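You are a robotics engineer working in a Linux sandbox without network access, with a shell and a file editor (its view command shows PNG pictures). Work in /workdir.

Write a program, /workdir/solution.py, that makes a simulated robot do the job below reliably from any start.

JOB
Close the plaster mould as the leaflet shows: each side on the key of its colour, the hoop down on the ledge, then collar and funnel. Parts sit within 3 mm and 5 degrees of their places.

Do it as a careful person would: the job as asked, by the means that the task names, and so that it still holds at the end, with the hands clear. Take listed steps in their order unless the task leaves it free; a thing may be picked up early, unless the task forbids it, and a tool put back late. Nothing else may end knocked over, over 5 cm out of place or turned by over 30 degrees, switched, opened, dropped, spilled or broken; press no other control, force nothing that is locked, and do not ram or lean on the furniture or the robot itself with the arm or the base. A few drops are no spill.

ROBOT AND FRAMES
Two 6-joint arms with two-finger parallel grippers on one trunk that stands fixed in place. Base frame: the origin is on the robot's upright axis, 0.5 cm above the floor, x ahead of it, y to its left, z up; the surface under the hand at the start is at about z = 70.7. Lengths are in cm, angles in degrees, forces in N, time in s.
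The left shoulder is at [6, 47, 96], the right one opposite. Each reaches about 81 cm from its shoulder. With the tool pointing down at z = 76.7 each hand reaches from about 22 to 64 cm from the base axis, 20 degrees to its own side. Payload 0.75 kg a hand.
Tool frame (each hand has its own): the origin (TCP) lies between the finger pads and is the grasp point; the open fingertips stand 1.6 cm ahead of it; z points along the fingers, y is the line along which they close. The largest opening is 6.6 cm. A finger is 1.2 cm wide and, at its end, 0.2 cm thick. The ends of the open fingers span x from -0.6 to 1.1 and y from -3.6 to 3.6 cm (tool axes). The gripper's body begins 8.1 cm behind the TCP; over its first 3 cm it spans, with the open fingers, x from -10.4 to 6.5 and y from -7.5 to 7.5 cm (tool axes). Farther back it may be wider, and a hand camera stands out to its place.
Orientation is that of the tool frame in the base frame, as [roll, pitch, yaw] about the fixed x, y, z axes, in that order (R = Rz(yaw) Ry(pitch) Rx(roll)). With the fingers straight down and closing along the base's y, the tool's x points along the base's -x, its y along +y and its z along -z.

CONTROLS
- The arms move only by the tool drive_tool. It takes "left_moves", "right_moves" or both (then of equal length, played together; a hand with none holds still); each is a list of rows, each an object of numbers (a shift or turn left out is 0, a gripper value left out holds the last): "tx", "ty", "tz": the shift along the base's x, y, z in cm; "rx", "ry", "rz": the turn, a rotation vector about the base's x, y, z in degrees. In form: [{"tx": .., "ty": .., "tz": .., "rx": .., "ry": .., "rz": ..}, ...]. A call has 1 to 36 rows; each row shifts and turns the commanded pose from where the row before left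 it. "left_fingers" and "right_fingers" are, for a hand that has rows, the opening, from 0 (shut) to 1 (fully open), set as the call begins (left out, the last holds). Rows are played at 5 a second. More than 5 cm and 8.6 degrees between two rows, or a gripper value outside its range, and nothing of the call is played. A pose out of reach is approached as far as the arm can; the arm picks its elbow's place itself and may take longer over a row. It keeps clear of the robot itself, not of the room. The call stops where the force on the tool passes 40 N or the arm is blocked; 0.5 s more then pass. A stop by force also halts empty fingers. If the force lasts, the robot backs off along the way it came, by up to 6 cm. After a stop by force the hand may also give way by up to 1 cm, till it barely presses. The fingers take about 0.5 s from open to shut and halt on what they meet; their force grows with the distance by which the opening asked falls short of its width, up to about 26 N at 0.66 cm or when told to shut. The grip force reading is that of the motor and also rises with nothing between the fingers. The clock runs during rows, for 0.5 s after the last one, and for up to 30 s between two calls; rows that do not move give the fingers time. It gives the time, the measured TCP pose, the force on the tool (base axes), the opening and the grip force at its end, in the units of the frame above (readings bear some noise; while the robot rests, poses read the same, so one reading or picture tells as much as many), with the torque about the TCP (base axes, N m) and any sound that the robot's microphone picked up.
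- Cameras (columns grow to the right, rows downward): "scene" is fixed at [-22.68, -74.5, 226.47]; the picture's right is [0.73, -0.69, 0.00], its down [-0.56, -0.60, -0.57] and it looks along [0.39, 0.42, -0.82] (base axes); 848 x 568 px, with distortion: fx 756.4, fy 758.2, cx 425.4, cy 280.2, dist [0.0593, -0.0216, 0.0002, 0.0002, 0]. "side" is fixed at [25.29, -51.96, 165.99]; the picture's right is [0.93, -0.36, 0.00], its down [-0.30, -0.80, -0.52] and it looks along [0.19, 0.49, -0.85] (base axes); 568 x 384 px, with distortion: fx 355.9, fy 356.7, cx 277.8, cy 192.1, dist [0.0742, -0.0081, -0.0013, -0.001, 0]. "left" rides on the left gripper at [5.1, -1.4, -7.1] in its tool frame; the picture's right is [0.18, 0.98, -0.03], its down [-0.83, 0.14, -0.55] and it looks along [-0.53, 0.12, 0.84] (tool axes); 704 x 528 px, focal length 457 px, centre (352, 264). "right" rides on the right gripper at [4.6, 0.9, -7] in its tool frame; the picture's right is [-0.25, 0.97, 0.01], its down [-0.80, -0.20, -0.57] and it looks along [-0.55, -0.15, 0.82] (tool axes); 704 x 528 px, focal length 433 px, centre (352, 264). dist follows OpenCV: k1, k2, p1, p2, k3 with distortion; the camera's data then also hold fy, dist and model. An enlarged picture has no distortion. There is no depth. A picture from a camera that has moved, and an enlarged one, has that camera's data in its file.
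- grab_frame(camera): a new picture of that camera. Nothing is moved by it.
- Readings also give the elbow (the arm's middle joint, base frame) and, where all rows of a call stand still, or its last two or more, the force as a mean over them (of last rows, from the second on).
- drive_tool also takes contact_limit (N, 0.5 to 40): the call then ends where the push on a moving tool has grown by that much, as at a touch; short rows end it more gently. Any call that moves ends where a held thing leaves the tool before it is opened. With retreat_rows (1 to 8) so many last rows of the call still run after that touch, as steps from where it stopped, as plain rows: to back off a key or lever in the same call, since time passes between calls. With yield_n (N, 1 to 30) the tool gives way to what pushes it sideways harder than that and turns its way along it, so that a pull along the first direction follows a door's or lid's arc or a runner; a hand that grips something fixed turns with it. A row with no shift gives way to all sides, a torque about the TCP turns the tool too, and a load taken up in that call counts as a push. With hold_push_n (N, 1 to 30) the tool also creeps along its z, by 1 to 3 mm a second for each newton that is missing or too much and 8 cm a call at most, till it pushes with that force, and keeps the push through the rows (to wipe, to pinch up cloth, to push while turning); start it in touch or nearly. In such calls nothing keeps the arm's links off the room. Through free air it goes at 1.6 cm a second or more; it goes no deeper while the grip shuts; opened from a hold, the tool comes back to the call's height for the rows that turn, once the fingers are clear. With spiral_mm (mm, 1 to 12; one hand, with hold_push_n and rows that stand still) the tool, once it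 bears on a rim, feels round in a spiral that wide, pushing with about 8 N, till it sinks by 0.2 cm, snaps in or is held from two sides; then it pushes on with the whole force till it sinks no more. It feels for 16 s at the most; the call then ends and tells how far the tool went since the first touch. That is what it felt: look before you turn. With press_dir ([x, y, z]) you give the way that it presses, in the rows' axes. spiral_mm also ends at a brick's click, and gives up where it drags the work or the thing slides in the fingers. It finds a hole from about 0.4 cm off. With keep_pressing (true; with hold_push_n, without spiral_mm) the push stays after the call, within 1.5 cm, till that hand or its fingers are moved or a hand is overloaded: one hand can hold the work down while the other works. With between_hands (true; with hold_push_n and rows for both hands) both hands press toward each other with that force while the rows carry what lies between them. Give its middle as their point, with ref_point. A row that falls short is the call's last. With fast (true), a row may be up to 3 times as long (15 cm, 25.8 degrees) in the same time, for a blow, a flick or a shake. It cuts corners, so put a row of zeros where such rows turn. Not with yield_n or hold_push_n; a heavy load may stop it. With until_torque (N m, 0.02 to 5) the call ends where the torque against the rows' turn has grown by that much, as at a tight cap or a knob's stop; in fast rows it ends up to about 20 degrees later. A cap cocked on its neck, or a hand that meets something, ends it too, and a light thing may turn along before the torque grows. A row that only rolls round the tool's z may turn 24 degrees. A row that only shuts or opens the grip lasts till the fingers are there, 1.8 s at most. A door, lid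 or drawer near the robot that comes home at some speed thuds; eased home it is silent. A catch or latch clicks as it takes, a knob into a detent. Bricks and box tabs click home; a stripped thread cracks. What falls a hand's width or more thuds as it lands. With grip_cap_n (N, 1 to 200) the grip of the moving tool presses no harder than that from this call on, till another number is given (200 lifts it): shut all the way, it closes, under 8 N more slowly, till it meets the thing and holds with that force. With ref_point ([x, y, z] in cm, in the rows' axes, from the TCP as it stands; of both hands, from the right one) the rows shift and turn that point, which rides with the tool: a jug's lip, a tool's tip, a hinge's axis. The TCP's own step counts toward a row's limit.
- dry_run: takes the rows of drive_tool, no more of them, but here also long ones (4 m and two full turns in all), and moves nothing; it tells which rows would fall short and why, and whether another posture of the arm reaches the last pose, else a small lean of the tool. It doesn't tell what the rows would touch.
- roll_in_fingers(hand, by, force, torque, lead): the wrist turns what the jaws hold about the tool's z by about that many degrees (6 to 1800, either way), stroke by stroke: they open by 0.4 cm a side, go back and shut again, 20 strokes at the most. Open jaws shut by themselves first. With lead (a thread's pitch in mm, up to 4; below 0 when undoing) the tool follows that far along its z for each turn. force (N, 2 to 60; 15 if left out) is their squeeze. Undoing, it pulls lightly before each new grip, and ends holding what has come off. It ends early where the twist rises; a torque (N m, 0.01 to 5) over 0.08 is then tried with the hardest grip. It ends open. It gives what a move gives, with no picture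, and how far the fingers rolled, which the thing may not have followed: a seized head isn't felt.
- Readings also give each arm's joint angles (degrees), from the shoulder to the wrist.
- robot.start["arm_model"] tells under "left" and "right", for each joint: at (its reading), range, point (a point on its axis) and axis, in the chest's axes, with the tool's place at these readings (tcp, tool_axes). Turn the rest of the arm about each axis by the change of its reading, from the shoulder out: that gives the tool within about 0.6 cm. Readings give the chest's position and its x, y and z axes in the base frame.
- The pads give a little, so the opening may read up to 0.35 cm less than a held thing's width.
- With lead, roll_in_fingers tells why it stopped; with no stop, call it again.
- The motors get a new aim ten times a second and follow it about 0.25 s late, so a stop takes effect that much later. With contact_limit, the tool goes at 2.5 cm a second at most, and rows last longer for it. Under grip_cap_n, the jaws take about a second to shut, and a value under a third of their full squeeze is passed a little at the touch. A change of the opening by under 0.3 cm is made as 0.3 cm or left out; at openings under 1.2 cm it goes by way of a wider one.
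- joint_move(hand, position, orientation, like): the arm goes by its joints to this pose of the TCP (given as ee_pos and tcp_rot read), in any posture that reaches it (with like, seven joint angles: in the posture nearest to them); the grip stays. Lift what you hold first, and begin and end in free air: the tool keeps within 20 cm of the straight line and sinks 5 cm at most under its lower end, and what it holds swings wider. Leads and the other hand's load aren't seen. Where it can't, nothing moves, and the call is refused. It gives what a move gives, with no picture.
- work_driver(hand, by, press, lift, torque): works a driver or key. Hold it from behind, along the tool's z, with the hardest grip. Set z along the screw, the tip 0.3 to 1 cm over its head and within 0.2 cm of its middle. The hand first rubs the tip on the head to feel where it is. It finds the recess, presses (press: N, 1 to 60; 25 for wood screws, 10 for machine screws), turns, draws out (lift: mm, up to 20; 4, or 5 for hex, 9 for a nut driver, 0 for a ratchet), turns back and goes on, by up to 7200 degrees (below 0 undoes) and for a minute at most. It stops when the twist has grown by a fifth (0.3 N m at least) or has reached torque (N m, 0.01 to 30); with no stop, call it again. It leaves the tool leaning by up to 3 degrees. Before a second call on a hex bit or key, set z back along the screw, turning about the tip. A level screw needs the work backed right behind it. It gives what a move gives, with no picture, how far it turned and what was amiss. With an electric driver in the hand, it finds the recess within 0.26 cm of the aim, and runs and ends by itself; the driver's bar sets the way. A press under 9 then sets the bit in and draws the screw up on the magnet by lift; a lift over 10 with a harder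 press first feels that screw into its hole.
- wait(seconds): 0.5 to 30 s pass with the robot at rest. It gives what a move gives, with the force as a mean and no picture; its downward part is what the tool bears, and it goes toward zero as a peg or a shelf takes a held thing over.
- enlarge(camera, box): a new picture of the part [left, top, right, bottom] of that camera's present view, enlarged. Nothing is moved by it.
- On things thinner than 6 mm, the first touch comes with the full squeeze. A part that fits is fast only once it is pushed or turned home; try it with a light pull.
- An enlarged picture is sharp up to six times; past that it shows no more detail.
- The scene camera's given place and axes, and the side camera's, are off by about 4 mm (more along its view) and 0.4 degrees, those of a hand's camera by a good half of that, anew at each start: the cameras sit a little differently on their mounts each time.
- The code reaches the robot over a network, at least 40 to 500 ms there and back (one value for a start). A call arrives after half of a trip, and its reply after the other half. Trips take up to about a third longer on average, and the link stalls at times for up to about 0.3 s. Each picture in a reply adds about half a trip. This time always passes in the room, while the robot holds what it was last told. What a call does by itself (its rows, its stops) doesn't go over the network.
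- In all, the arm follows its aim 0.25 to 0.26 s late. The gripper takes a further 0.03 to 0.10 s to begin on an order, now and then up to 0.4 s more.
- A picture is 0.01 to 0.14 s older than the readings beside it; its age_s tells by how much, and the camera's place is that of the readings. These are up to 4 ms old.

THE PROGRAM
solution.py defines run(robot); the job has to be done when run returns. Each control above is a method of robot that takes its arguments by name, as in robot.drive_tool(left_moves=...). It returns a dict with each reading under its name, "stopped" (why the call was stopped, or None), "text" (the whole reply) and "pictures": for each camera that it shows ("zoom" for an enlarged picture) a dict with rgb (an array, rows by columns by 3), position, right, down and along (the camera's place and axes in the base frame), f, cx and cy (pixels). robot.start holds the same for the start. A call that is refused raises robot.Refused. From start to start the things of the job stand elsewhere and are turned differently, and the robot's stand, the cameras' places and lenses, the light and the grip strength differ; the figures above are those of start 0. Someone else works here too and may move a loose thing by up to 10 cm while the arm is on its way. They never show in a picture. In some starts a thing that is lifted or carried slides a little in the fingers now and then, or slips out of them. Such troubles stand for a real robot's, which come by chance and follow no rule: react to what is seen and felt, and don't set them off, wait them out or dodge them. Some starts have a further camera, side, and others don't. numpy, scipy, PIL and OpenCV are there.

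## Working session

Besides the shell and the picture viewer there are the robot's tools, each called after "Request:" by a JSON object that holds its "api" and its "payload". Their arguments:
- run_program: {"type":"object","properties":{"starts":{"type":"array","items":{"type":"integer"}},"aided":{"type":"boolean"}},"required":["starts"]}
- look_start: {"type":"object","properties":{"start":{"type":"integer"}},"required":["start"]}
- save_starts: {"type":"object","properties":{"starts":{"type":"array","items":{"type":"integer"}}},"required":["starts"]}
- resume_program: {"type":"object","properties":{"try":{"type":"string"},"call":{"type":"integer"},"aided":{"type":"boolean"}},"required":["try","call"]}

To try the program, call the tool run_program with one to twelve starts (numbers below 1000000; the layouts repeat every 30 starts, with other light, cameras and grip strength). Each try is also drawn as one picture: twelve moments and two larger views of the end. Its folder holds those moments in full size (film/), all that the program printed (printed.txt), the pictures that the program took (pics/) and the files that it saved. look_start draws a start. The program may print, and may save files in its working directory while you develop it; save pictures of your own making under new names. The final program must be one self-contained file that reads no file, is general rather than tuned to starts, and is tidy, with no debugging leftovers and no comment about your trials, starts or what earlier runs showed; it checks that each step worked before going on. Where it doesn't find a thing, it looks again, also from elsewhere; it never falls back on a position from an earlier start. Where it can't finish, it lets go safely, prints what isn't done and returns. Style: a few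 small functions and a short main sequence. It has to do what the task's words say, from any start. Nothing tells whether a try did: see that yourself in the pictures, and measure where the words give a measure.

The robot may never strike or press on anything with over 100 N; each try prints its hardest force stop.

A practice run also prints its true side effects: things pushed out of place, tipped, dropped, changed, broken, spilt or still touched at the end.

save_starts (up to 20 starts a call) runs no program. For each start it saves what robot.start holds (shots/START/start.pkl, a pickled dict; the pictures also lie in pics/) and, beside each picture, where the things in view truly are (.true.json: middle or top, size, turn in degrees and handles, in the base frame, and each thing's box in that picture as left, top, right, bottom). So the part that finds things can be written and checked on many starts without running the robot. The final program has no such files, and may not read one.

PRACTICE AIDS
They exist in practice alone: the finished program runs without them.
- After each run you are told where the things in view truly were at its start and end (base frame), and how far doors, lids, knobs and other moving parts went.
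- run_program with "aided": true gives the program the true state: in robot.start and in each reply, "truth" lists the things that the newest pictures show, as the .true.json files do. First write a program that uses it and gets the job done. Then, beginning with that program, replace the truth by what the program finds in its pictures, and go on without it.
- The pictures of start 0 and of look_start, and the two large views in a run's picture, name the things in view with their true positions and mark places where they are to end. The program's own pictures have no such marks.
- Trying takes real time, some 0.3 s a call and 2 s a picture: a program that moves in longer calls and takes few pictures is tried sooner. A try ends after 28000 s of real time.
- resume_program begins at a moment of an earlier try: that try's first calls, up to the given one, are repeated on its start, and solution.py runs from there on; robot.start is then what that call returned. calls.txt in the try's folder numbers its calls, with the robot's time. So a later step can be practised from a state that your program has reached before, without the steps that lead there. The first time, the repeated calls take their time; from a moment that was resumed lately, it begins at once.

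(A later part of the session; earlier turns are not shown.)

View /workdir/runs/017_start56/film.png

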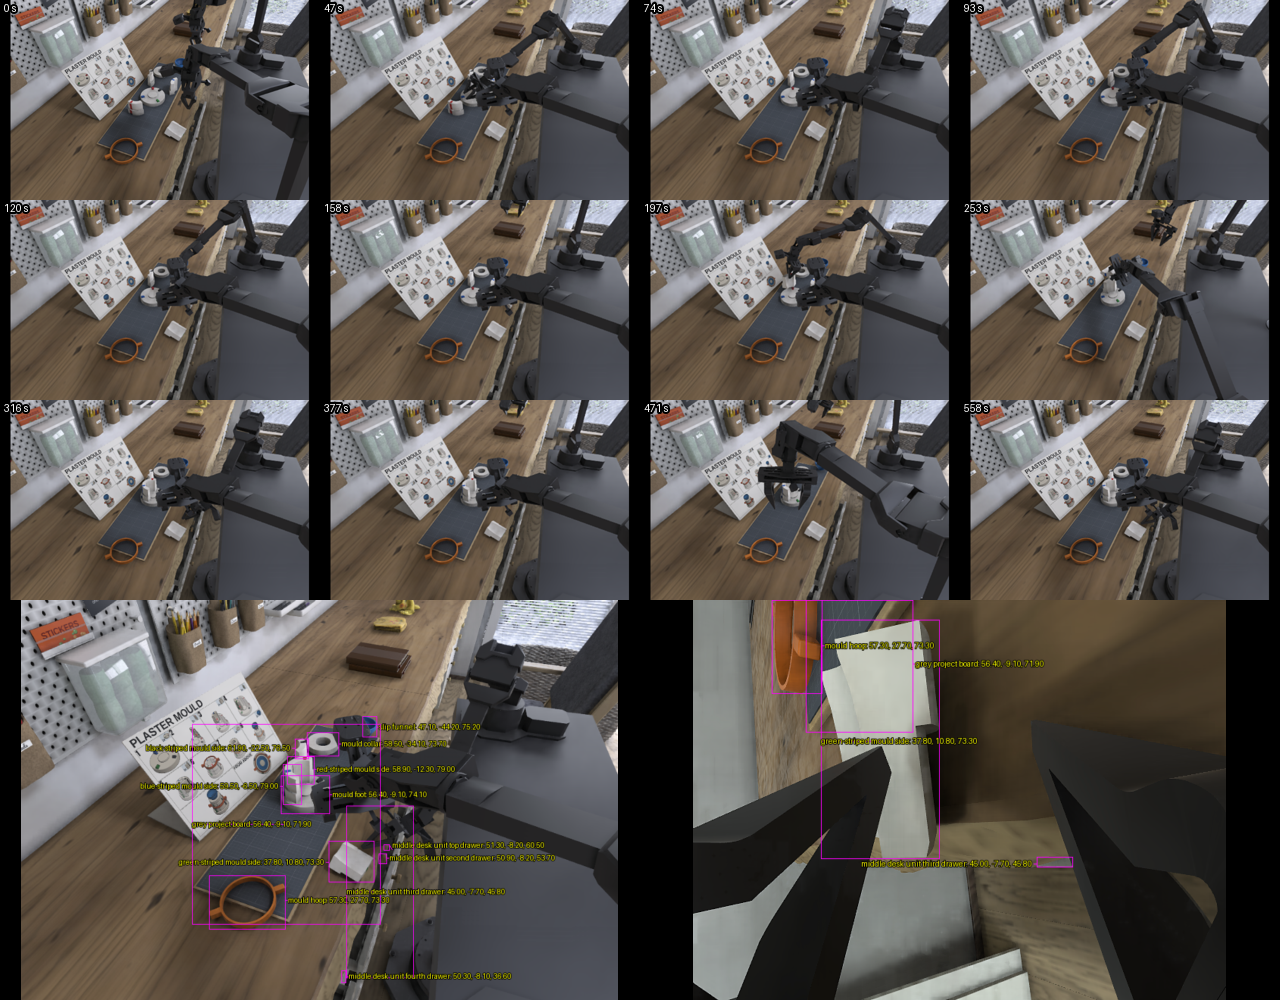

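```bash
cd /workdir && wc -l src/*.py && cat src/a_geometry.py
```

```text
  304 src/a_geometry.py
   81 src/b_views.py
  361 src/c_world.py
  368 src/d_plan.py
  277 src/e_rig.py
  187 src/f_job.py
 1578 total
"""Close the plaster mould: four sides on their keys, then hoop, collar and funnel.

Models of the parts are fitted to the pictures by one Kalman filter, which also learns how the
cameras and arms are off. Each part is then carried to its seat by a planned chain of grips,
steered in by sight and checked. Lengths are in cm and angles in radians.
"""
import itertools
from collections import namedtuple
from functools import lru_cache

import cv2
import numpy as np
from numpy.linalg import inv, norm
from scipy.spatial import ConvexHull
from scipy.spatial.transform import Rotation

DEG = np.pi / 180
X, Y, Z = range(3)
HANDS = ("left", "right")
OTHER = {"left": "right", "right": "left"}
SIGN = {"left": 1, "right": -1}
SIDES = ("red", "blue", "green", "black")
ORDER = SIDES + ("hoop", "collar", "funnel")


class Setback(Exception):
    """A step did not work out."""


# ---------------------------------------------------------------- poses

def unit(v):
    return v / np.maximum(norm(v, axis=-1, keepdims=True), 1e-12)


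def pose(offset, turn=(0, 0, 0)):
    """4x4 poses from shifts and rotation vectors."""
    offset, turn = np.broadcast_arrays(np.array(offset, float), np.array(turn, float))
    T = np.tile(np.eye(4), offset.shape[:-1] + (1, 1))
    T[..., :3, :3] = Rotation.from_rotvec(turn.reshape(-1, 3).copy()).as_matrix().reshape(T[..., :3, :3].shape)
    T[..., :3, 3] = offset
    return T


def shift(x=0.0, y=0.0, z=0.0):
    T = np.eye(4)
    T[:3, 3] = x, y, z
    return T


def rot(axis, angle):
    i, j = (axis + 1) % 3, (axis + 2) % 3
    T = np.tile(np.eye(4), np.shape(angle) + (1, 1))
    T[..., i, i] = T[..., j, j] = np.cos(angle)
    T[..., j, i], T[..., i, j] = np.sin(angle), -np.sin(angle)
    return T


def apply(T, points):
    """Points (n, 3) carried by each of the poses T."""
    return points @ np.swapaxes(T[..., :3, :3], -1, -2) + T[..., None, :3, 3]


def at(T, point):
    return T[..., :3, :3] @ point + T[..., :3, 3]


def local(T, points):
    """Points of the base frame, seen from the single pose T."""
    return (points - T[:3, 3]) @ T[:3, :3]


def nudge(twist, centre):
    """The motion that shifts by twist[:3] and turns by twist[3:] about a centre."""
    return pose(twist[..., :3] + centre, twist[..., 3:]) @ shift(*-centre)


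def twist_between(A, B, centre):
    """The twist about a centre that carries pose A to pose B."""
    M = B @ inv(A)
    return np.r_[at(M, centre) - centre, cv2.Rodrigues(M[:3, :3])[0].ravel()]


def box(xs, ys, zs):
    return np.array(list(itertools.product(xs, ys, zs)), float)


def thin(items, count):
    """At most count of the items, evenly picked."""
    return items[np.linspace(0, len(items) - 1, min(count, len(items))).astype(int)]


# ---------------------------------------------------------------- shapes

class Hull:
    """A convex body."""

    def __init__(self, corners):
        self.corners = corners
        planes = np.unique(ConvexHull(corners).equations.round(5), axis=0)
        self.normals, self.offsets = planes[:, :3], planes[:, 3]

    def distance(self, points):
        return (points @ self.normals.T + self.offsets).max(-1)

    def hides(self, points, eye, margin):
        """Which points the body, grown by a margin, hides from the eye."""
        height = points @ self.normals.T + self.offsets - margin
        rate = (eye - points) @ self.normals.T + 1e-9
        enter = np.where(rate < 0, -height / rate, 0).max(1)
        leave = np.where(rate > 0, -height / rate, 1).min(1)
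        return enter < leave


COLOURS = ("plaster",) + SIDES + ("orange", "sky", "unknown")
BLOCK_FACES = ([3, 2, 1, 0], [4, 5, 6, 7], [0, 1, 5, 4], [1, 2, 6, 5], [2, 3, 7, 6], [3, 0, 4, 7])
FULL_TURN = np.arange(0, 360, 6.0)


def block(bearing, bottom, top):
    """Corners of a radial block; each end is (inner r, outer r, inner half-width, outer half-width, z)."""
    corners = [p for r0, r1, w0, w1, z in (bottom, top)
               for p in ((r0, -w0, z), (r1, -w1, z), (r1, w1, z), (r0, w0, z))]
    return apply(rot(Z, bearing * DEG), np.array(corners))


class Shape:
    """A part at scale 1: an (r, z) profile swept about z, with blocks on it."""

    def __init__(self, colour, profile, bearings=FULL_TURN, paint=None, blocks=()):
        self.colour = COLOURS.index(colour)
        self.half_angle = None if bearings is FULL_TURN else bearings[-1] * DEG
        self.blocks = [Hull(corners) for corners, _ in blocks]
        self.tabulate(np.array(profile))
        corners, faces, colours = self.mesh(profile, bearings, paint or {}, blocks)
        normals = unit(np.array([np.cross(corners[f], np.roll(corners[f], -1, 0)).sum(0) for f in faces]))
        self.centre = (corners.min(0) + corners.max(0)) / 2
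        self.radius = norm(corners - self.centre, axis=1).max()
        self.sample_edges(corners, faces, normals, colours)
        known = np.flatnonzero(colours != COLOURS.index("unknown"))
        self.spots = np.array([corners[faces[i]].mean(0) for i in known])
        self.spot_normals, self.spot_colours = normals[known], colours[known]
        self.marks = (self.spot_colours != self.colour) | (known >= len(faces) - 6 * len(blocks))
        self.skin = self.edges[np.unique((self.edges / 1.2).round(), axis=0, return_index=True)[1]]
        self.aspects = {}

    def mesh(self, profile, bearings, paint, blocks):
        n, m = len(bearings), len(profile)
        corners = [(r * np.cos(a), r * np.sin(a), z) for a in bearings * DEG for r, z in profile]
        faces, colours = [], []
        for i, k in itertools.product(range(n - bool(self.half_angle)), range(m)):
            ahead, above = (i + 1) % n, (k + 1) % m
            faces.append([i * m + k, ahead * m + k, ahead * m + above, i * m + above])
            colours.append(paint.get((i, k)))
        if self.half_angle:
            faces += [list(range(m)), list(range(n * m - 1, (n - 1) * m - 1, -1))]
            colours += [None, None]
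        for points, colour in blocks:
            faces += [[len(corners) + i for i in face] for face in BLOCK_FACES]
            colours += [colour] * 6
            corners += list(points)
        return np.array(corners), faces, np.array([COLOURS.index(c) if c else self.colour for c in colours])

    def sample_edges(self, corners, faces, normals, colours):
        owner = {ends: i for i, face in enumerate(faces) for ends in zip(face, face[1:] + face[:1])}
        samples = []
        for (a, b), face in owner.items():
            length = norm(corners[a] - corners[b])
            if a < b and length > 0.12 and "unknown" not in (COLOURS[colours[face]], COLOURS[colours[owner[b, a]]]):
                count = max(1, round(length / 0.4))
                samples += [(a, b, face, owner[b, a], (k + 0.5) / count) for k in range(count)]
        samples = np.array(samples)
        a, b, left, right = samples[:, :4].T.astype(int)
        self.edges = corners[a] + (corners[b] - corners[a]) * samples[:, 4:]
        self.tangents = unit(corners[b] - corners[a])
        self.flanks = np.stack([normals[left], normals[right]])
        self.sharp = (self.flanks.prod(0).sum(1) < 0.91) | (colours[left] != colours[right])

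    def tabulate(self, profile):
        """Signed distances to the profile, on a grid of 0.02 cm."""
        profile[profile[:, 0] < 0.02, 0] = -1
        inside = np.zeros((1000, 1000), np.uint8)
        cv2.fillPoly(inside, [np.round((profile + (0, 6)) * 50 * 16).astype(np.int32)], 1, shift=4)
        self.table = (cv2.distanceTransform(1 - inside, cv2.DIST_L2, 5)
                      - cv2.distanceTransform(inside, cv2.DIST_L2, 5)) / 50

    def distance(self, points):
        x, y, z = np.moveaxis(points, -1, 0)
        d = self.table[np.clip((z + 6) * 50 + 0.5, 0, 999).astype(int),
                       np.minimum(np.hypot(x, y) * 50 + 0.5, 999).astype(int)]
        if self.half_angle:
            d = np.maximum(d, np.abs(y) * np.cos(self.half_angle) - x * np.sin(self.half_angle))
        for hull in self.blocks:
            d = np.minimum(d, hull.distance(points))
        return d

    def hides(self, points, eye):
        """Which points the part hides from the eye."""
        rays = unit(eye - points)
        nearest = np.maximum(((self.centre - points) * rays).sum(1), 0)
        near = norm(points + rays * nearest[:, None] - self.centre, axis=1) < self.radius
        steps = np.maximum(nearest[near, None] - self.radius, 0.1) + np.arange(0, 2 * self.radius, 0.25)
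        near[near] = self.distance(points[near, None] + rays[near, None] * steps[..., None]).min(1) < -0.03
        return near

    def aspect(self, eye):
        """Indices of the edge samples and of the surface spots that show from the eye."""
        facing = ((eye - self.edges) * self.flanks).sum(2) > 0
        edges = np.flatnonzero((facing[0] != facing[1]) | (facing[0] & self.sharp))
        edges = edges[~self.hides(self.edges[edges] + 0.06 * unit(self.flanks[:, edges].sum(0)), eye)]
        spots = np.flatnonzero((unit(eye - self.spots) * self.spot_normals).sum(1) > 0.2)
        return edges, spots[~self.hides(self.spots[spots] + 0.06 * self.spot_normals[spots], eye)]

    def rough_aspect(self, eye):
        """The aspect from about that direction, remembered."""
        key = tuple((unit(eye - self.centre) * 6).round())
        if key not in self.aspects:
            self.aspects[key] = self.aspect(self.centre + 12 * np.array(key))
        return self.aspects[key]


SEAT_BEARING = {"red": 45, "blue": 135, "green": 225, "black": 315}
STRIPE_BEARING = {"red": -22.5, "blue": -7.5, "green": 7.5, "black": 22.5}
FOOT_TOP, KEY_HEIGHT, SIDE_BASE, LEDGE, SIDE_HEIGHT = 2.346, 0.845, 2.44, 3.32, 8.048
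COLLAR_SPIGOT, COLLAR_HEIGHT, FUNNEL_SPOUT, FUNNEL_HEIGHT = 0.624, 2.525, 1.33, 5.495


def side_shape(name=None):
    """A side with the stripe of that colour, or a plain one."""
    profile = [(2.846, 0), (4.3, 0), (6.054, 0), (6.054, 0.83), (6.054, LEDGE), (5.489, LEDGE), (5.489, 7.478),
               (5.3, SIDE_HEIGHT), (3.492, SIDE_HEIGHT), (3.474, 6.44), (3.439, 4.83), (3.347, 3.22), (3.125, 1.61)]
    if name is None:
        return Shape("plaster", profile, np.linspace(-44.49, 44.49, 16))
    middle = STRIPE_BEARING[name]
    before = round((middle + 45) / 6)
    bearings = np.r_[np.linspace(-44.49, middle - 6.57, before), middle, np.linspace(middle + 6.57, 44.49, 15 - before)]
    paint = {(i, k): name if k > 2 else "unknown" for i in (before - 1, before) for k in (1, 2, 3, 5, 7)}
    return Shape("plaster", profile, bearings, paint)


def make_shapes():
    keys = [(block(SEAT_BEARING[name] + STRIPE_BEARING[name], (4.647, 6.666, 0.539, 0.778, FOOT_TOP),
                   (4.866, 6.506, 0.386, 0.518, FOOT_TOP + KEY_HEIGHT)), name) for name in SIDES]
    ears = [(block(bearing, (5.95, 8.292, 0.641, 0.641, 0.072), (5.95, 8.292, 0.641, 0.641, 1.573)), "orange")
            for bearing in (0, 180)]
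    shapes = {name: side_shape(name) for name in SIDES}
    shapes["side"] = side_shape()
    shapes["foot"] = Shape("plaster", [(0.01, 0), (7, 0), (7, FOOT_TOP), (2.733, FOOT_TOP), (2.664, 2.981),
                                       (0.01, 2.981)], blocks=keys)
    shapes["hoop"] = Shape("orange", [(5.654, 0), (6.043, 0), (6.043, 1.673), (5.571, 1.673)], blocks=ears)
    shapes["collar"] = Shape("plaster", [(2.436, 0), (3.1, 0), (3.3, COLLAR_SPIGOT), (5.304, COLLAR_SPIGOT),
                                         (5.304, COLLAR_HEIGHT), (2.593, COLLAR_HEIGHT), (2.436, 2.268)])
    shapes["funnel"] = Shape("sky", [(2.06, 0), (2.268, 0), (2.268, FUNNEL_SPOUT), (3.13, FUNNEL_SPOUT), (4.543, 3.97),
                                     (4.543, FUNNEL_HEIGHT), (4.234, FUNNEL_HEIGHT), (4.234, 3.97), (2.82, 1.61),
                                     (2.06, 1.61)])
    return shapes


SHAPES = make_shapes()


# ---------------------------------------------------------------- the robot's body

UPPER_ARM, FOREARM, HAND_LENGTH, ELBOW_OFFSET = 30.59, 30.0, 19.98, 11.31 * DEG
FULL_GAP = 6.6
JOINT_LOW = np.array([-120, -95, 5, -150, 12, -170]) * DEG
JOINT_HIGH = np.array([120, 70, 170, 150, 122, 170]) * DEG
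FINGER_SECTIONS = (  # z, x from, x to, y of the inner face, y of the back
    (1.6, -0.15, 0.87, 0.0, 0.2), (0.0, -0.8, 1.1, 0.1, 0.85), (-2.5, -1.75, 1.95, 0.35, 1.9),
    (-5.0, -2.7, 2.8, 0.6, 2.6), (-7.3, -2.7, 2.0, 0.7, 2.65))
FINGER = np.array([p for z, x0, x1, inner, back in FINGER_SECTIONS
                   for p in ((x0, inner, z), (x1, inner, z), (0.8 * x1, back, z), (0.8 * x0, back, z))])
FINGERS = {side: Hull(FINGER * (1, side, 1)) for side in (1, -1)}
PALM = [Hull(box((-3.7, 1.9), (-7.5, 7.5), (-10, -7.3))), Hull(box((-2.7, 2.7), (-2.7, 2.7), (-22, -10))),
        Hull(box((-11.3, -2.7), (-2.6, 2.6), (-15, -9.5)))]
HAND_CAMERA = Hull(box((4.3, 6.5), (-2.2, 2.2), (-8.8, -6.8)))
UPPER_ARM_HULL = Hull(np.r_[box((-3, 3), (-4, 4), (0, 33)), box((9,), (-4, 4), (27, 33))])
FOREARM_HULL = Hull(box((-2.7, 2.7), (-3.2, 3.2), (-3, 32)))


def shoulder(hand):
    return np.array([6.0, 47.0 * SIGN[hand], 96.0])


def links(hand, q):
    """Poses of the upper arm, the forearm and the tool at the joint angles q."""
    q = np.moveaxis(q, -1, 0)
    upper = shift(*shoulder(hand)) @ rot(Z, q[0]) @ rot(Y, q[1])
    fore = upper @ shift(6, 0, 30) @ rot(Y, q[2])
    return upper, fore, fore @ shift(z=FOREARM) @ rot(Z, q[3]) @ rot(Y, q[4]) @ rot(Z, q[5]) @ shift(z=HAND_LENGTH)


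def joints_for(hand, T):
    """Joint angles that bring the tool to the poses T; out of reach, the elbow comes out straight."""
    wrist = T[..., :3, 3] - HAND_LENGTH * T[..., :3, 2] - shoulder(hand)
    reach = norm(wrist, axis=-1)
    bend = np.arccos(np.clip((reach ** 2 - UPPER_ARM ** 2 - FOREARM ** 2) / (2 * UPPER_ARM * FOREARM), -1, 1))
    waist = np.arctan2(wrist[..., 1], wrist[..., 0])
    lift = (np.arccos(wrist[..., 2] / reach) - ELBOW_OFFSET
            - np.arctan2(FOREARM * np.sin(bend), UPPER_ARM + FOREARM * np.cos(bend)))
    elbow = bend + ELBOW_OFFSET
    W = rot(Y, -lift - elbow) @ rot(Z, -waist) @ T
    return np.stack([waist, lift, elbow, np.arctan2(W[..., 1, 2], W[..., 0, 2]),
                     np.arccos(np.clip(W[..., 2, 2], -1, 1)), np.arctan2(W[..., 2, 1], -W[..., 2, 0])], -1)
```

```bash
cd /workdir && cat src/d_plan.py
```

```text
# ---------------------------------------------------------------- room to move

def surface_points(hull, step):
    """Points on the faces of a box."""
    low, high = hull.corners.min(0), hull.corners.max(0)
    points = box(*(np.linspace(a, b, int((b - a) / step) + 2) for a, b in zip(low, high)))
    return points[hull.distance(points) > -0.01]


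def finger_points(heights, across, faces):
    """Points on the inner face (0) or the back (1) of the finger on the tool's +y side."""
    z, x0, x1, inner, back = np.array(FINGER_SECTIONS[::-1]).T
    return np.array([((1 - 0.2 * face) * np.interp(h, z, x0 + t * (x1 - x0)), np.interp(h, z, (inner, back)[face]), h)
                     for h in heights for t in np.linspace(0, 1, across) for face in faces])


PAD_POINTS = finger_points(np.arange(1.6, -4, -0.4), 4, (0,))
FINGER_POINTS = finger_points((1.6, 0.8, 0, -0.8, -1.6, -2.5, -3.7, -5, -7), 2, (0, 1))
PALM_POINTS = np.vstack([surface_points(hull, 4) for hull in PALM + [HAND_CAMERA]])
LEAST_ELBOW = 31 * DEG


def hand_points(gaps):
    """Points on the fingers, then on the rest of the hand, in the tool's frame, for each opening."""
    finger = FINGER_POINTS + np.multiply.outer(gaps, (0, 0.5, 0))[..., None, :]
    palm = np.broadcast_to(PALM_POINTS, np.shape(gaps) + PALM_POINTS.shape)
    return np.concatenate([finger, finger * (1, -1, 1), palm], axis=-2)


def clearance(world, points, but=None):
    """Distances, up to 5 cm, from points to the table and to all that is on it but the named part."""
    on_board = local(world.board, points)
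    room = np.minimum(on_board[..., 2] + BOARD_THICKNESS, 5)
    low = on_board[..., 2] < 5
    room[low] = np.minimum(room[low], BOARD.distance(on_board[low]))
    far = on_board[..., 1] > 9
    if world.leaflet is not None:
        room[far] = np.minimum(room[far], LEAFLET.distance(local(world.leaflet, points[far])) - 0.5)
    for name in world.anchors.keys() - {but}:
        near = ((points - world.middle(name)) ** 2).sum(-1) < (SHAPES[name].radius + 5) ** 2
        inside = local(world.pose_of(name), points[near]) / world.scale
        room[near] = np.minimum(room[near], SHAPES[name].distance(inside))
    return room


def strain(q):
    """How awkward postures are; infinite out of reach."""
    slack = np.minimum(q - JOINT_LOW, JOINT_HIGH - q).min(-1) / DEG
    bend = (q[..., 2] - LEAST_ELBOW) / DEG
    return np.where((slack < 0) | (bend < 0), np.inf, 2 * ramp(slack, 20, 0) ** 2 + 3 * ramp(bend, 18, 0) ** 2)


def reach_for(world, hand, poses):
    """Joint angles for the poses; where one is out of reach, the tool leans toward the shoulder."""
    poses = poses.copy()
    for _ in range(40):
        q = world.joints(hand, poses)
        short = q[:, 2] < LEAST_ELBOW - 3 * DEG
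        if not short.any():
            break
        axes = unit(np.cross(poses[short, :3, 2], poses[short, :3, 3] - shoulder(hand)))
        poses[short, :3, :3] = pose((0, 0, 0), axes * 0.7 * DEG)[:, :3, :3] @ poses[short, :3, :3]
    return q


def straight(A, B):
    """Poses on the straight way from A to B."""
    twist = twist_between(A, B, A[:3, 3])
    return nudge(np.linspace(0, 1, 2 + int(norm(twist[:3]) + 15 * norm(twist[3:])))[:, None] * twist, A[:3, 3]) @ A


def route(world, hand, goal):
    """Joint angles that go up, across and down to the goal, no higher than is needed to keep clear."""
    start, held = world.postures[hand], world.held_by(hand)
    A, B = world.tool(hand), world.tool(hand, goal)
    body, other_arm = hand_points(start.gap), world.hulls(OTHER[hand], world.postures[OTHER[hand]])
    if held:
        body = np.vstack([body, apply(inv(A) @ world.pose_of(held), SHAPES[held].skin * world.scale)])

    def room(path):
        points = apply(world.tool(hand, path), body)
        gaps = [hull.distance(local(T, points)) for hull, T in other_arm]
        return np.min(gaps + [clearance(world, points, held)], axis=(0, 2))

    best = (-0.5, None)
    for height in min(A[2, 3], B[2, 3]) + np.arange(0, 32, 1.5):
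        up, down = (reach_for(world, hand, straight(T, shift(z=max(height - T[2, 3], 0)) @ T)) for T in (A, B))
        up[0], down[0] = start.q, goal
        spare = min(leg.min() - min(leg[0] - 0.25, 0.6) for leg in (room(up), room(down)))
        swing = np.linspace(up[-1], down[-1], 40)
        direct = world.tool(hand, swing)
        direct[:, :3, 3] = np.linspace(direct[0, :3, 3], direct[-1, :3, 3], 40)
        covered = np.linspace(0, norm(twist_between(direct[0], direct[-1], direct[0, :3, 3]) / spread(1, 10)), 40)
        for across in (reach_for(world, hand, direct), swing):
            path = np.vstack([up, across, down[::-1]])
            allowed = (path > JOINT_LOW - 4 * DEG).all() and (path < JOINT_HIGH + 3 * DEG).all()
            if allowed and np.abs(np.diff(path, axis=0)).max() < 20 * DEG:
                have = room(across)
                ends = np.maximum(have[[0, -1]] - 0.3, min(0.25 * covered[-1] - 1, 1.2))
                need = np.minimum(np.minimum(ends[0] + 0.1 * covered, ends[1] + 0.1 * covered[::-1]), 2.0)
                best = max(best, (min(spare, (have - need).min()), path), key=lambda option: option[0])
            if best[0] >= 0:
                return best[1]
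    if best[1] is None:
        raise Setback(f"the {hand} arm has no free way")
    return best[1]


# ---------------------------------------------------------------- grips

Grips = namedtuple("Grips", "pose width opening cost")
FINGERS_DOWN = rot(Z, -90 * DEG) @ rot(Y, 180 * DEG)
FINGERTIP = shift(-0.36, 0, -1.6)


def pinch(place, lean, cant=0):
    """The tool with its fingertips at a place, closing along its x, leaning toward its -y and canted toward its x."""
    return place @ rot(Y, cant * DEG) @ rot(X, lean * DEG) @ FINGERS_DOWN


def rim_pinches(bearings, radius, top, depths, leans, cants):
    """Pinches of a round wall from its rim, with their costs."""
    for bearing, (depth, extra), lean, cant in itertools.product(bearings, depths, leans, cants):
        for ahead in {round(lean / 90, 1), round(lean / 35, 1)}:
            place = rot(Z, bearing * DEG) @ shift(radius - 0.5 * depth * cant * DEG, ahead, top - depth)
            yield pinch(place, lean, cant), extra + (lean / 50) ** 2 + abs(cant) / 9


def side_pinches():
    for T, cost in rim_pinches(range(-36, 37, 9), 4.5, SIDE_HEIGHT, ((2.2, 0), (1.4, 0.6)), range(-60, 61, 10), (0, 8, 16)):
        bearing = np.arctan2(T[1, 3], T[0, 3]) / DEG
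        if abs(bearing) < 37:
            yield T, cost + (bearing / 40) ** 2
    for end, height, lean, cant, depth in itertools.product((1, -1), (4.5, 5.6), range(45, 121, 15), (0, 10), (0.6, 1.1)):
        place = rot(Z, -end * 38 * DEG) @ shift(4.5, 0, height + max(lean - 90, 0) / 25) @ rot(Z, -end * cant * DEG)
        yield pinch(place @ shift(y=end * depth), end * lean), 3.6 - depth + cant / 10 + ((lean - 80) / 50) ** 2
    for bearing, lean in itertools.product((-16, -8, 0, 8, 16), range(-45, 46, 15)):
        if abs(lean + bearing) < 35:
            depth = 5.62 + 0.5 * abs(np.sin(lean * DEG))
            yield pinch(rot(Z, bearing * DEG) @ shift(depth, 0, LEDGE / 2) @ rot(Y, 90 * DEG), lean), 5 + (lean / 10) ** 2


def pinches(name):
    if name == "side":
        return side_pinches()
    if name == "hoop":
        return ((pinch(rot(Z, bearing * DEG) @ shift(0, lean / 110 - 7.7, 0.35 + abs(lean) / 150), lean),
                 ((lean - 30) / 35) ** 2) for bearing in (90, 270) for lean in range(-30, 76, 5))
    if name == "collar":
        return rim_pinches(range(0, 360, 15), 3.9, COLLAR_HEIGHT, ((1.4, 0), (0.9, 0.6)), range(-60, 61, 10), (0,))
    return rim_pinches(range(0, 360, 15), 4.35, FUNNEL_HEIGHT, ((1.1, 0), (0.7, 0.6)), range(-60, 61, 10), (0,))


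@lru_cache
def make_grips(name, scale):
    """Ways to hold a part, as tool poses in its frame, centred between where the two pads touch."""
    poses, costs = map(np.array, zip(*pinches(name)))
    poses[:, :3, 3] *= scale
    poses, costs = np.vstack([poses @ FINGERTIP, poses @ rot(Z, np.pi) @ FINGERTIP]), np.tile(costs, 2)
    touches = []
    for side in (1, -1):
        travel = np.full(len(poses), 2.6)
        for _ in range(8):
            pads = (PAD_POINTS + travel[:, None, None] * (0, 1, 0)) * (1, side, 1)
            travel -= SHAPES[name].distance(apply(poses, pads) / scale).min(1) * 0.9
        touches.append(travel)
    widths = touches[0] + touches[1]
    poses = poses @ pose(np.outer(touches[0] - touches[1], (0, 0.5, 0)))
    wall = {"hoop": 1.28, "collar": 2.87, "funnel": 0.31}.get(name, 2.0)
    excess = widths - scale * np.where(np.abs(poses[:, 2, 1]) > 0.9, LEDGE, wall)
    sound = (excess > -0.25) & (excess < 0.9)
    return Grips(poses[sound], widths[sound], widths[sound] + 1.8, (costs + 3 * np.maximum(excess, 0))[sound])


# ---------------------------------------------------------------- planning

Plan = namedtuple("Plan", "cost hand grip kind target")
MOUTH = {**dict.fromkeys(SIDES, 1.3), "hoop": 5.2, "collar": 1.1, "funnel": 1.8}
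HOOP_PLAY = 2.5 * DEG


def seat(world, name):
    """Where a part belongs."""
    height = {"hoop": LEDGE, "collar": SIDE_HEIGHT - COLLAR_SPIGOT,
              "funnel": SIDE_HEIGHT - COLLAR_SPIGOT + COLLAR_HEIGHT - FUNNEL_SPOUT}.get(name, 0)
    return world.pose_of("foot") @ shift(z=(SIDE_BASE + height) * world.scale) @ rot(Z, SEAT_BEARING.get(name, 0) * DEG)


def nearest_seat(world, name):
    """The part's seat, turned as near to how the part now stands as is allowed."""
    home_pose = seat(world, name)
    M = inv(home_pose) @ world.pose_of(name)
    turn = 0 if name in SIDES else np.arctan2(M[1, 0] - M[0, 1], M[0, 0] + M[1, 1])
    if name == "hoop":
        turn = np.clip(turn, *np.pi * round(turn / np.pi) + HOOP_PLAY * np.array([-1, 1]))
    return home_pose @ rot(Z, turn)


def offset_from(world, name, T):
    """How the part is shifted and turned from a pose, in that pose's axes."""
    return twist_between(np.eye(4), inv(T) @ world.pose_of(name), SHAPES[name].centre * world.scale)


def seated(world, name, distance=0.24, degrees=3.5):
    if not {"foot", name} <= world.anchors.keys():
        return False
    offset = offset_from(world, name, nearest_seat(world, name))
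    return norm(offset[:3]) < distance and norm(offset[3:]) < degrees * DEG


def covered(world):
    """The parts that a later part holds in place."""
    tops = [i for i, name in enumerate(ORDER)
            if name not in SIDES and seated(world, name, 1.5, 12) and not world.holders[name]]
    return ORDER[:max(tops, default=0)]


def seat_turns(name):
    """The ways in which a part may be turned in its seat, with their costs."""
    if name == "hoop":
        play = np.tile([0, -0.5, 0.5, -1, 1], 2)
        return rot(Z, np.repeat([0, np.pi], 5) + play * HOOP_PLAY), 3 * np.abs(play)
    turns = np.arange(0, 360, 360 if name in SIDES else 15) * DEG
    return rot(Z, turns), 0 * turns


def lead_in(world, name):
    """Where a part waits, seen from its seat, before it is lowered."""
    if name not in SIDES:
        return shift(z=MOUTH[name] * world.scale + 1.2)
    options = np.array([shift(out, 0, 2.5) for out in (2.2, 1.7, 1.2, 0.7)])
    room = clearance(world, apply(seat(world, name) @ options, SHAPES[name].skin * world.scale), name).min(1)
    return options[np.minimum(room, 1.3).argmax()]


def holding_costs(world, name, hand, grips, poses, lift):
    """What it costs to hold the part at each pose by each grip, with room to make the lift and to let go."""
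    tools = poses[:, None] @ grips.pose
    costs = np.maximum(strain(world.joints(hand, tools)), strain(world.joints(hand, pose(lift) @ tools)))
    for i, row in enumerate(costs):
        usable = np.isfinite(row)
        if usable.any():
            room = clearance(world, apply(tools[i, usable], hand_points(grips.opening[usable])), name)
            shut = clearance(world, apply(tools[i, usable], hand_points(grips.width[usable])[:, :-len(PALM_POINTS)]), name)
            fingers = np.minimum(room[:, :shut.shape[1]], shut).min(1)
            palm = room[:, shut.shape[1]:].min(1)
            row[usable] += np.where((fingers < -0.1) | (palm < 0.4), np.inf, 2 * (ramp(fingers, 0.4, -0.1) + ramp(palm, 2, 0.4)))
    return costs


def free_spots(world, name):
    """Upright poses on the board, or on the table before it, where there is room to set the part down."""
    shape, spots = SHAPES[name], []
    reach = {"hoop": 6.5, "collar": 4, "funnel": 3.5}.get(name, 5)
    places = apply(world.board, box(np.arange(-32, 33, 2.0), (reach - 12, 0, 12 - reach, -13.3 - reach), (0,)))
    for place in sorted(places, key=lambda p: max(norm(p - shoulder(hand)) for hand in HANDS)):
        crowded = any(norm((world.middle(other) - place)[:2]) < SHAPES[other].radius + shape.radius - 0.5
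                      for other in world.anchors.keys() - {name})
        if not crowded and local(world.board, place)[1] - reach > -24 and all(norm(place - p) > 7 for p in spots):
            spots.append(place)
    turns = rot(Z, np.arange(0, 360, 30) * DEG)
    return np.array([T for place in spots[:6] for T in resting(world, name, place, turns)]).reshape(-1, 4, 4)


def handover_poses(world, name):
    """Poses of the part in the air between the arms."""
    turns = np.array([rot(Z, a * DEG) @ rot(X, b * DEG) @ rot(Z, c * DEG) for a in (-45, 0, 45)
                      for b in (-70, -35, 35, 70) for c in range(0, 360, 30)])
    turns[:, :3, 3] = (40, 0, world.board[2, 3] + 21) - world.middle(name, turns)
    return turns


def hands_apart(grips, index, others):
    """The room between one hand at a grip and the other hand at each of some other grips."""
    points = apply(inv(grips.pose[index]) @ others.pose, hand_points(others.opening))
    gaps = [hull.distance(points - (0, side * grips.opening[index] / 2, 0)) for side, hull in FINGERS.items()]
    return np.min(gaps + [hull.distance(points) - 2 for hull in PALM + [HAND_CAMERA]], axis=(0, 2))


def some(grips, which):
    return Grips(*(field[which] for field in grips))


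class Planner:
    """Finds the cheapest chain of grips that brings a part to its seat, by way of the table or the other hand."""

    def __init__(self, world, name):
        self.world, self.name, self.grips = world, name, make_grips("side" if name in SIDES else name, round(world.scale, 2))
        self.detours = None

    def costs(self, hand, grips, poses, lift=(0, 0, 3)):
        return holding_costs(self.world, self.name, hand, grips, poses, lift)

    def to_seat(self, hand, grips):
        home_pose, (turns, costs) = seat(self.world, self.name), seat_turns(self.name)
        lift = home_pose[:3, :3] @ lead_in(self.world, self.name)[:3, 3]
        return "seat", home_pose @ turns, self.costs(hand, grips, home_pose @ turns, lift) + costs[:, None]

    def survey_detours(self):
        """For places on the table and in the air: what it costs to finish from there."""
        finish = {hand: self.to_seat(hand, self.grips)[2].min(0) + self.grips.cost for hand in HANDS}
        spots, air = free_spots(self.world, self.name), handover_poses(self.world, self.name)
        on_spot = {hand: self.costs(hand, self.grips, spots) for hand in HANDS}
        for _ in range(2):
            from_spot = 4 + np.min([(on_spot[hand] + finish[hand]).min(1) for hand in HANDS], axis=0)
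            for hand in HANDS:
                via = (on_spot[hand] + from_spot[:, None]).min(0, initial=np.inf) + self.grips.cost
                finish[hand] = np.minimum(finish[hand], via)
        takers = {hand: some(self.grips._replace(cost=finish[hand]), self.grips.cost < 1.6) for hand in HANDS}
        from_air = {hand: 7 + self.costs(hand, takers[hand], air) + takers[hand].cost for hand in HANDS}
        self.detours = spots, from_spot, air, takers, from_air

    def to_table(self, hand, grips):
        spots, from_spot = self.detours[:2]
        return "table", spots, self.costs(hand, grips, spots) + from_spot[:, None]

    def to_other_hand(self, hand, grips):
        air, takers, from_air = self.detours[2:]
        costs = self.costs(hand, grips, air)
        for i in range(len(grips.pose)):
            costs[:, i] += (from_air[OTHER[hand]] + crowding(grips, i, takers[OTHER[hand]])).min(1)
        return "air", air, costs

    def cheapest(self, starts, way):
        best = Plan(np.inf, None, None, None, None)
        for hand, grips in starts.items():
            kind, targets, costs = way(hand, grips)
            costs = costs + grips.cost
            if costs.min(initial=np.inf) < best.cost:
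                target, grip = np.unravel_index(costs.argmin(), costs.shape)
                best = Plan(costs.min(), hand, some(grips, grip), kind, targets[target])
        return best

    def plan(self, starts):
        """The first leg of the best chain that begins with one of these grips, given for each hand."""
        best = self.cheapest(starts, self.to_seat)
        for way, worth in ((self.to_table, 6.5), (self.to_other_hand, 14)):
            if best.cost > worth:
                if self.detours is None:
                    self.survey_detours()
                best = min(best, self.cheapest(starts, way), key=lambda plan: plan.cost)
        if best.hand is None:
            raise Setback(f"no grip brings the {self.name} part to its place")
        return best

    def present_grip(self):
        hand = self.world.holders[self.name]
        gap = np.array([self.world.postures[hand].gap + 0.2])
        return Grips((inv(self.world.pose_of(self.name)) @ self.world.tool(hand))[None], gap, gap + 1, np.zeros(1))

    def plan_taking(self):
        """How to take the part from where it lies, or from the hand that holds it."""
        giver, starts = self.world.holders[self.name], {}
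        for hand in set(HANDS) - {giver}:
            costs = self.grips.cost + self.costs(hand, self.grips, self.world.pose_of(self.name)[None])[0]
            if giver:
                costs += crowding(self.present_grip(), 0, self.grips)
            starts[hand] = some(self.grips._replace(cost=costs), np.isfinite(costs))
        return self.plan(starts)

    def plan_carrying(self):
        """Where to bring the part, as it now sits in the hand."""
        return self.plan({self.world.holders[self.name]: self.present_grip()})


def crowding(grips, index, others):
    room = hands_apart(grips, index, others)
    return np.where(room < 0.8, np.inf, 2 * ramp(room, 2.5, 0.8))
```

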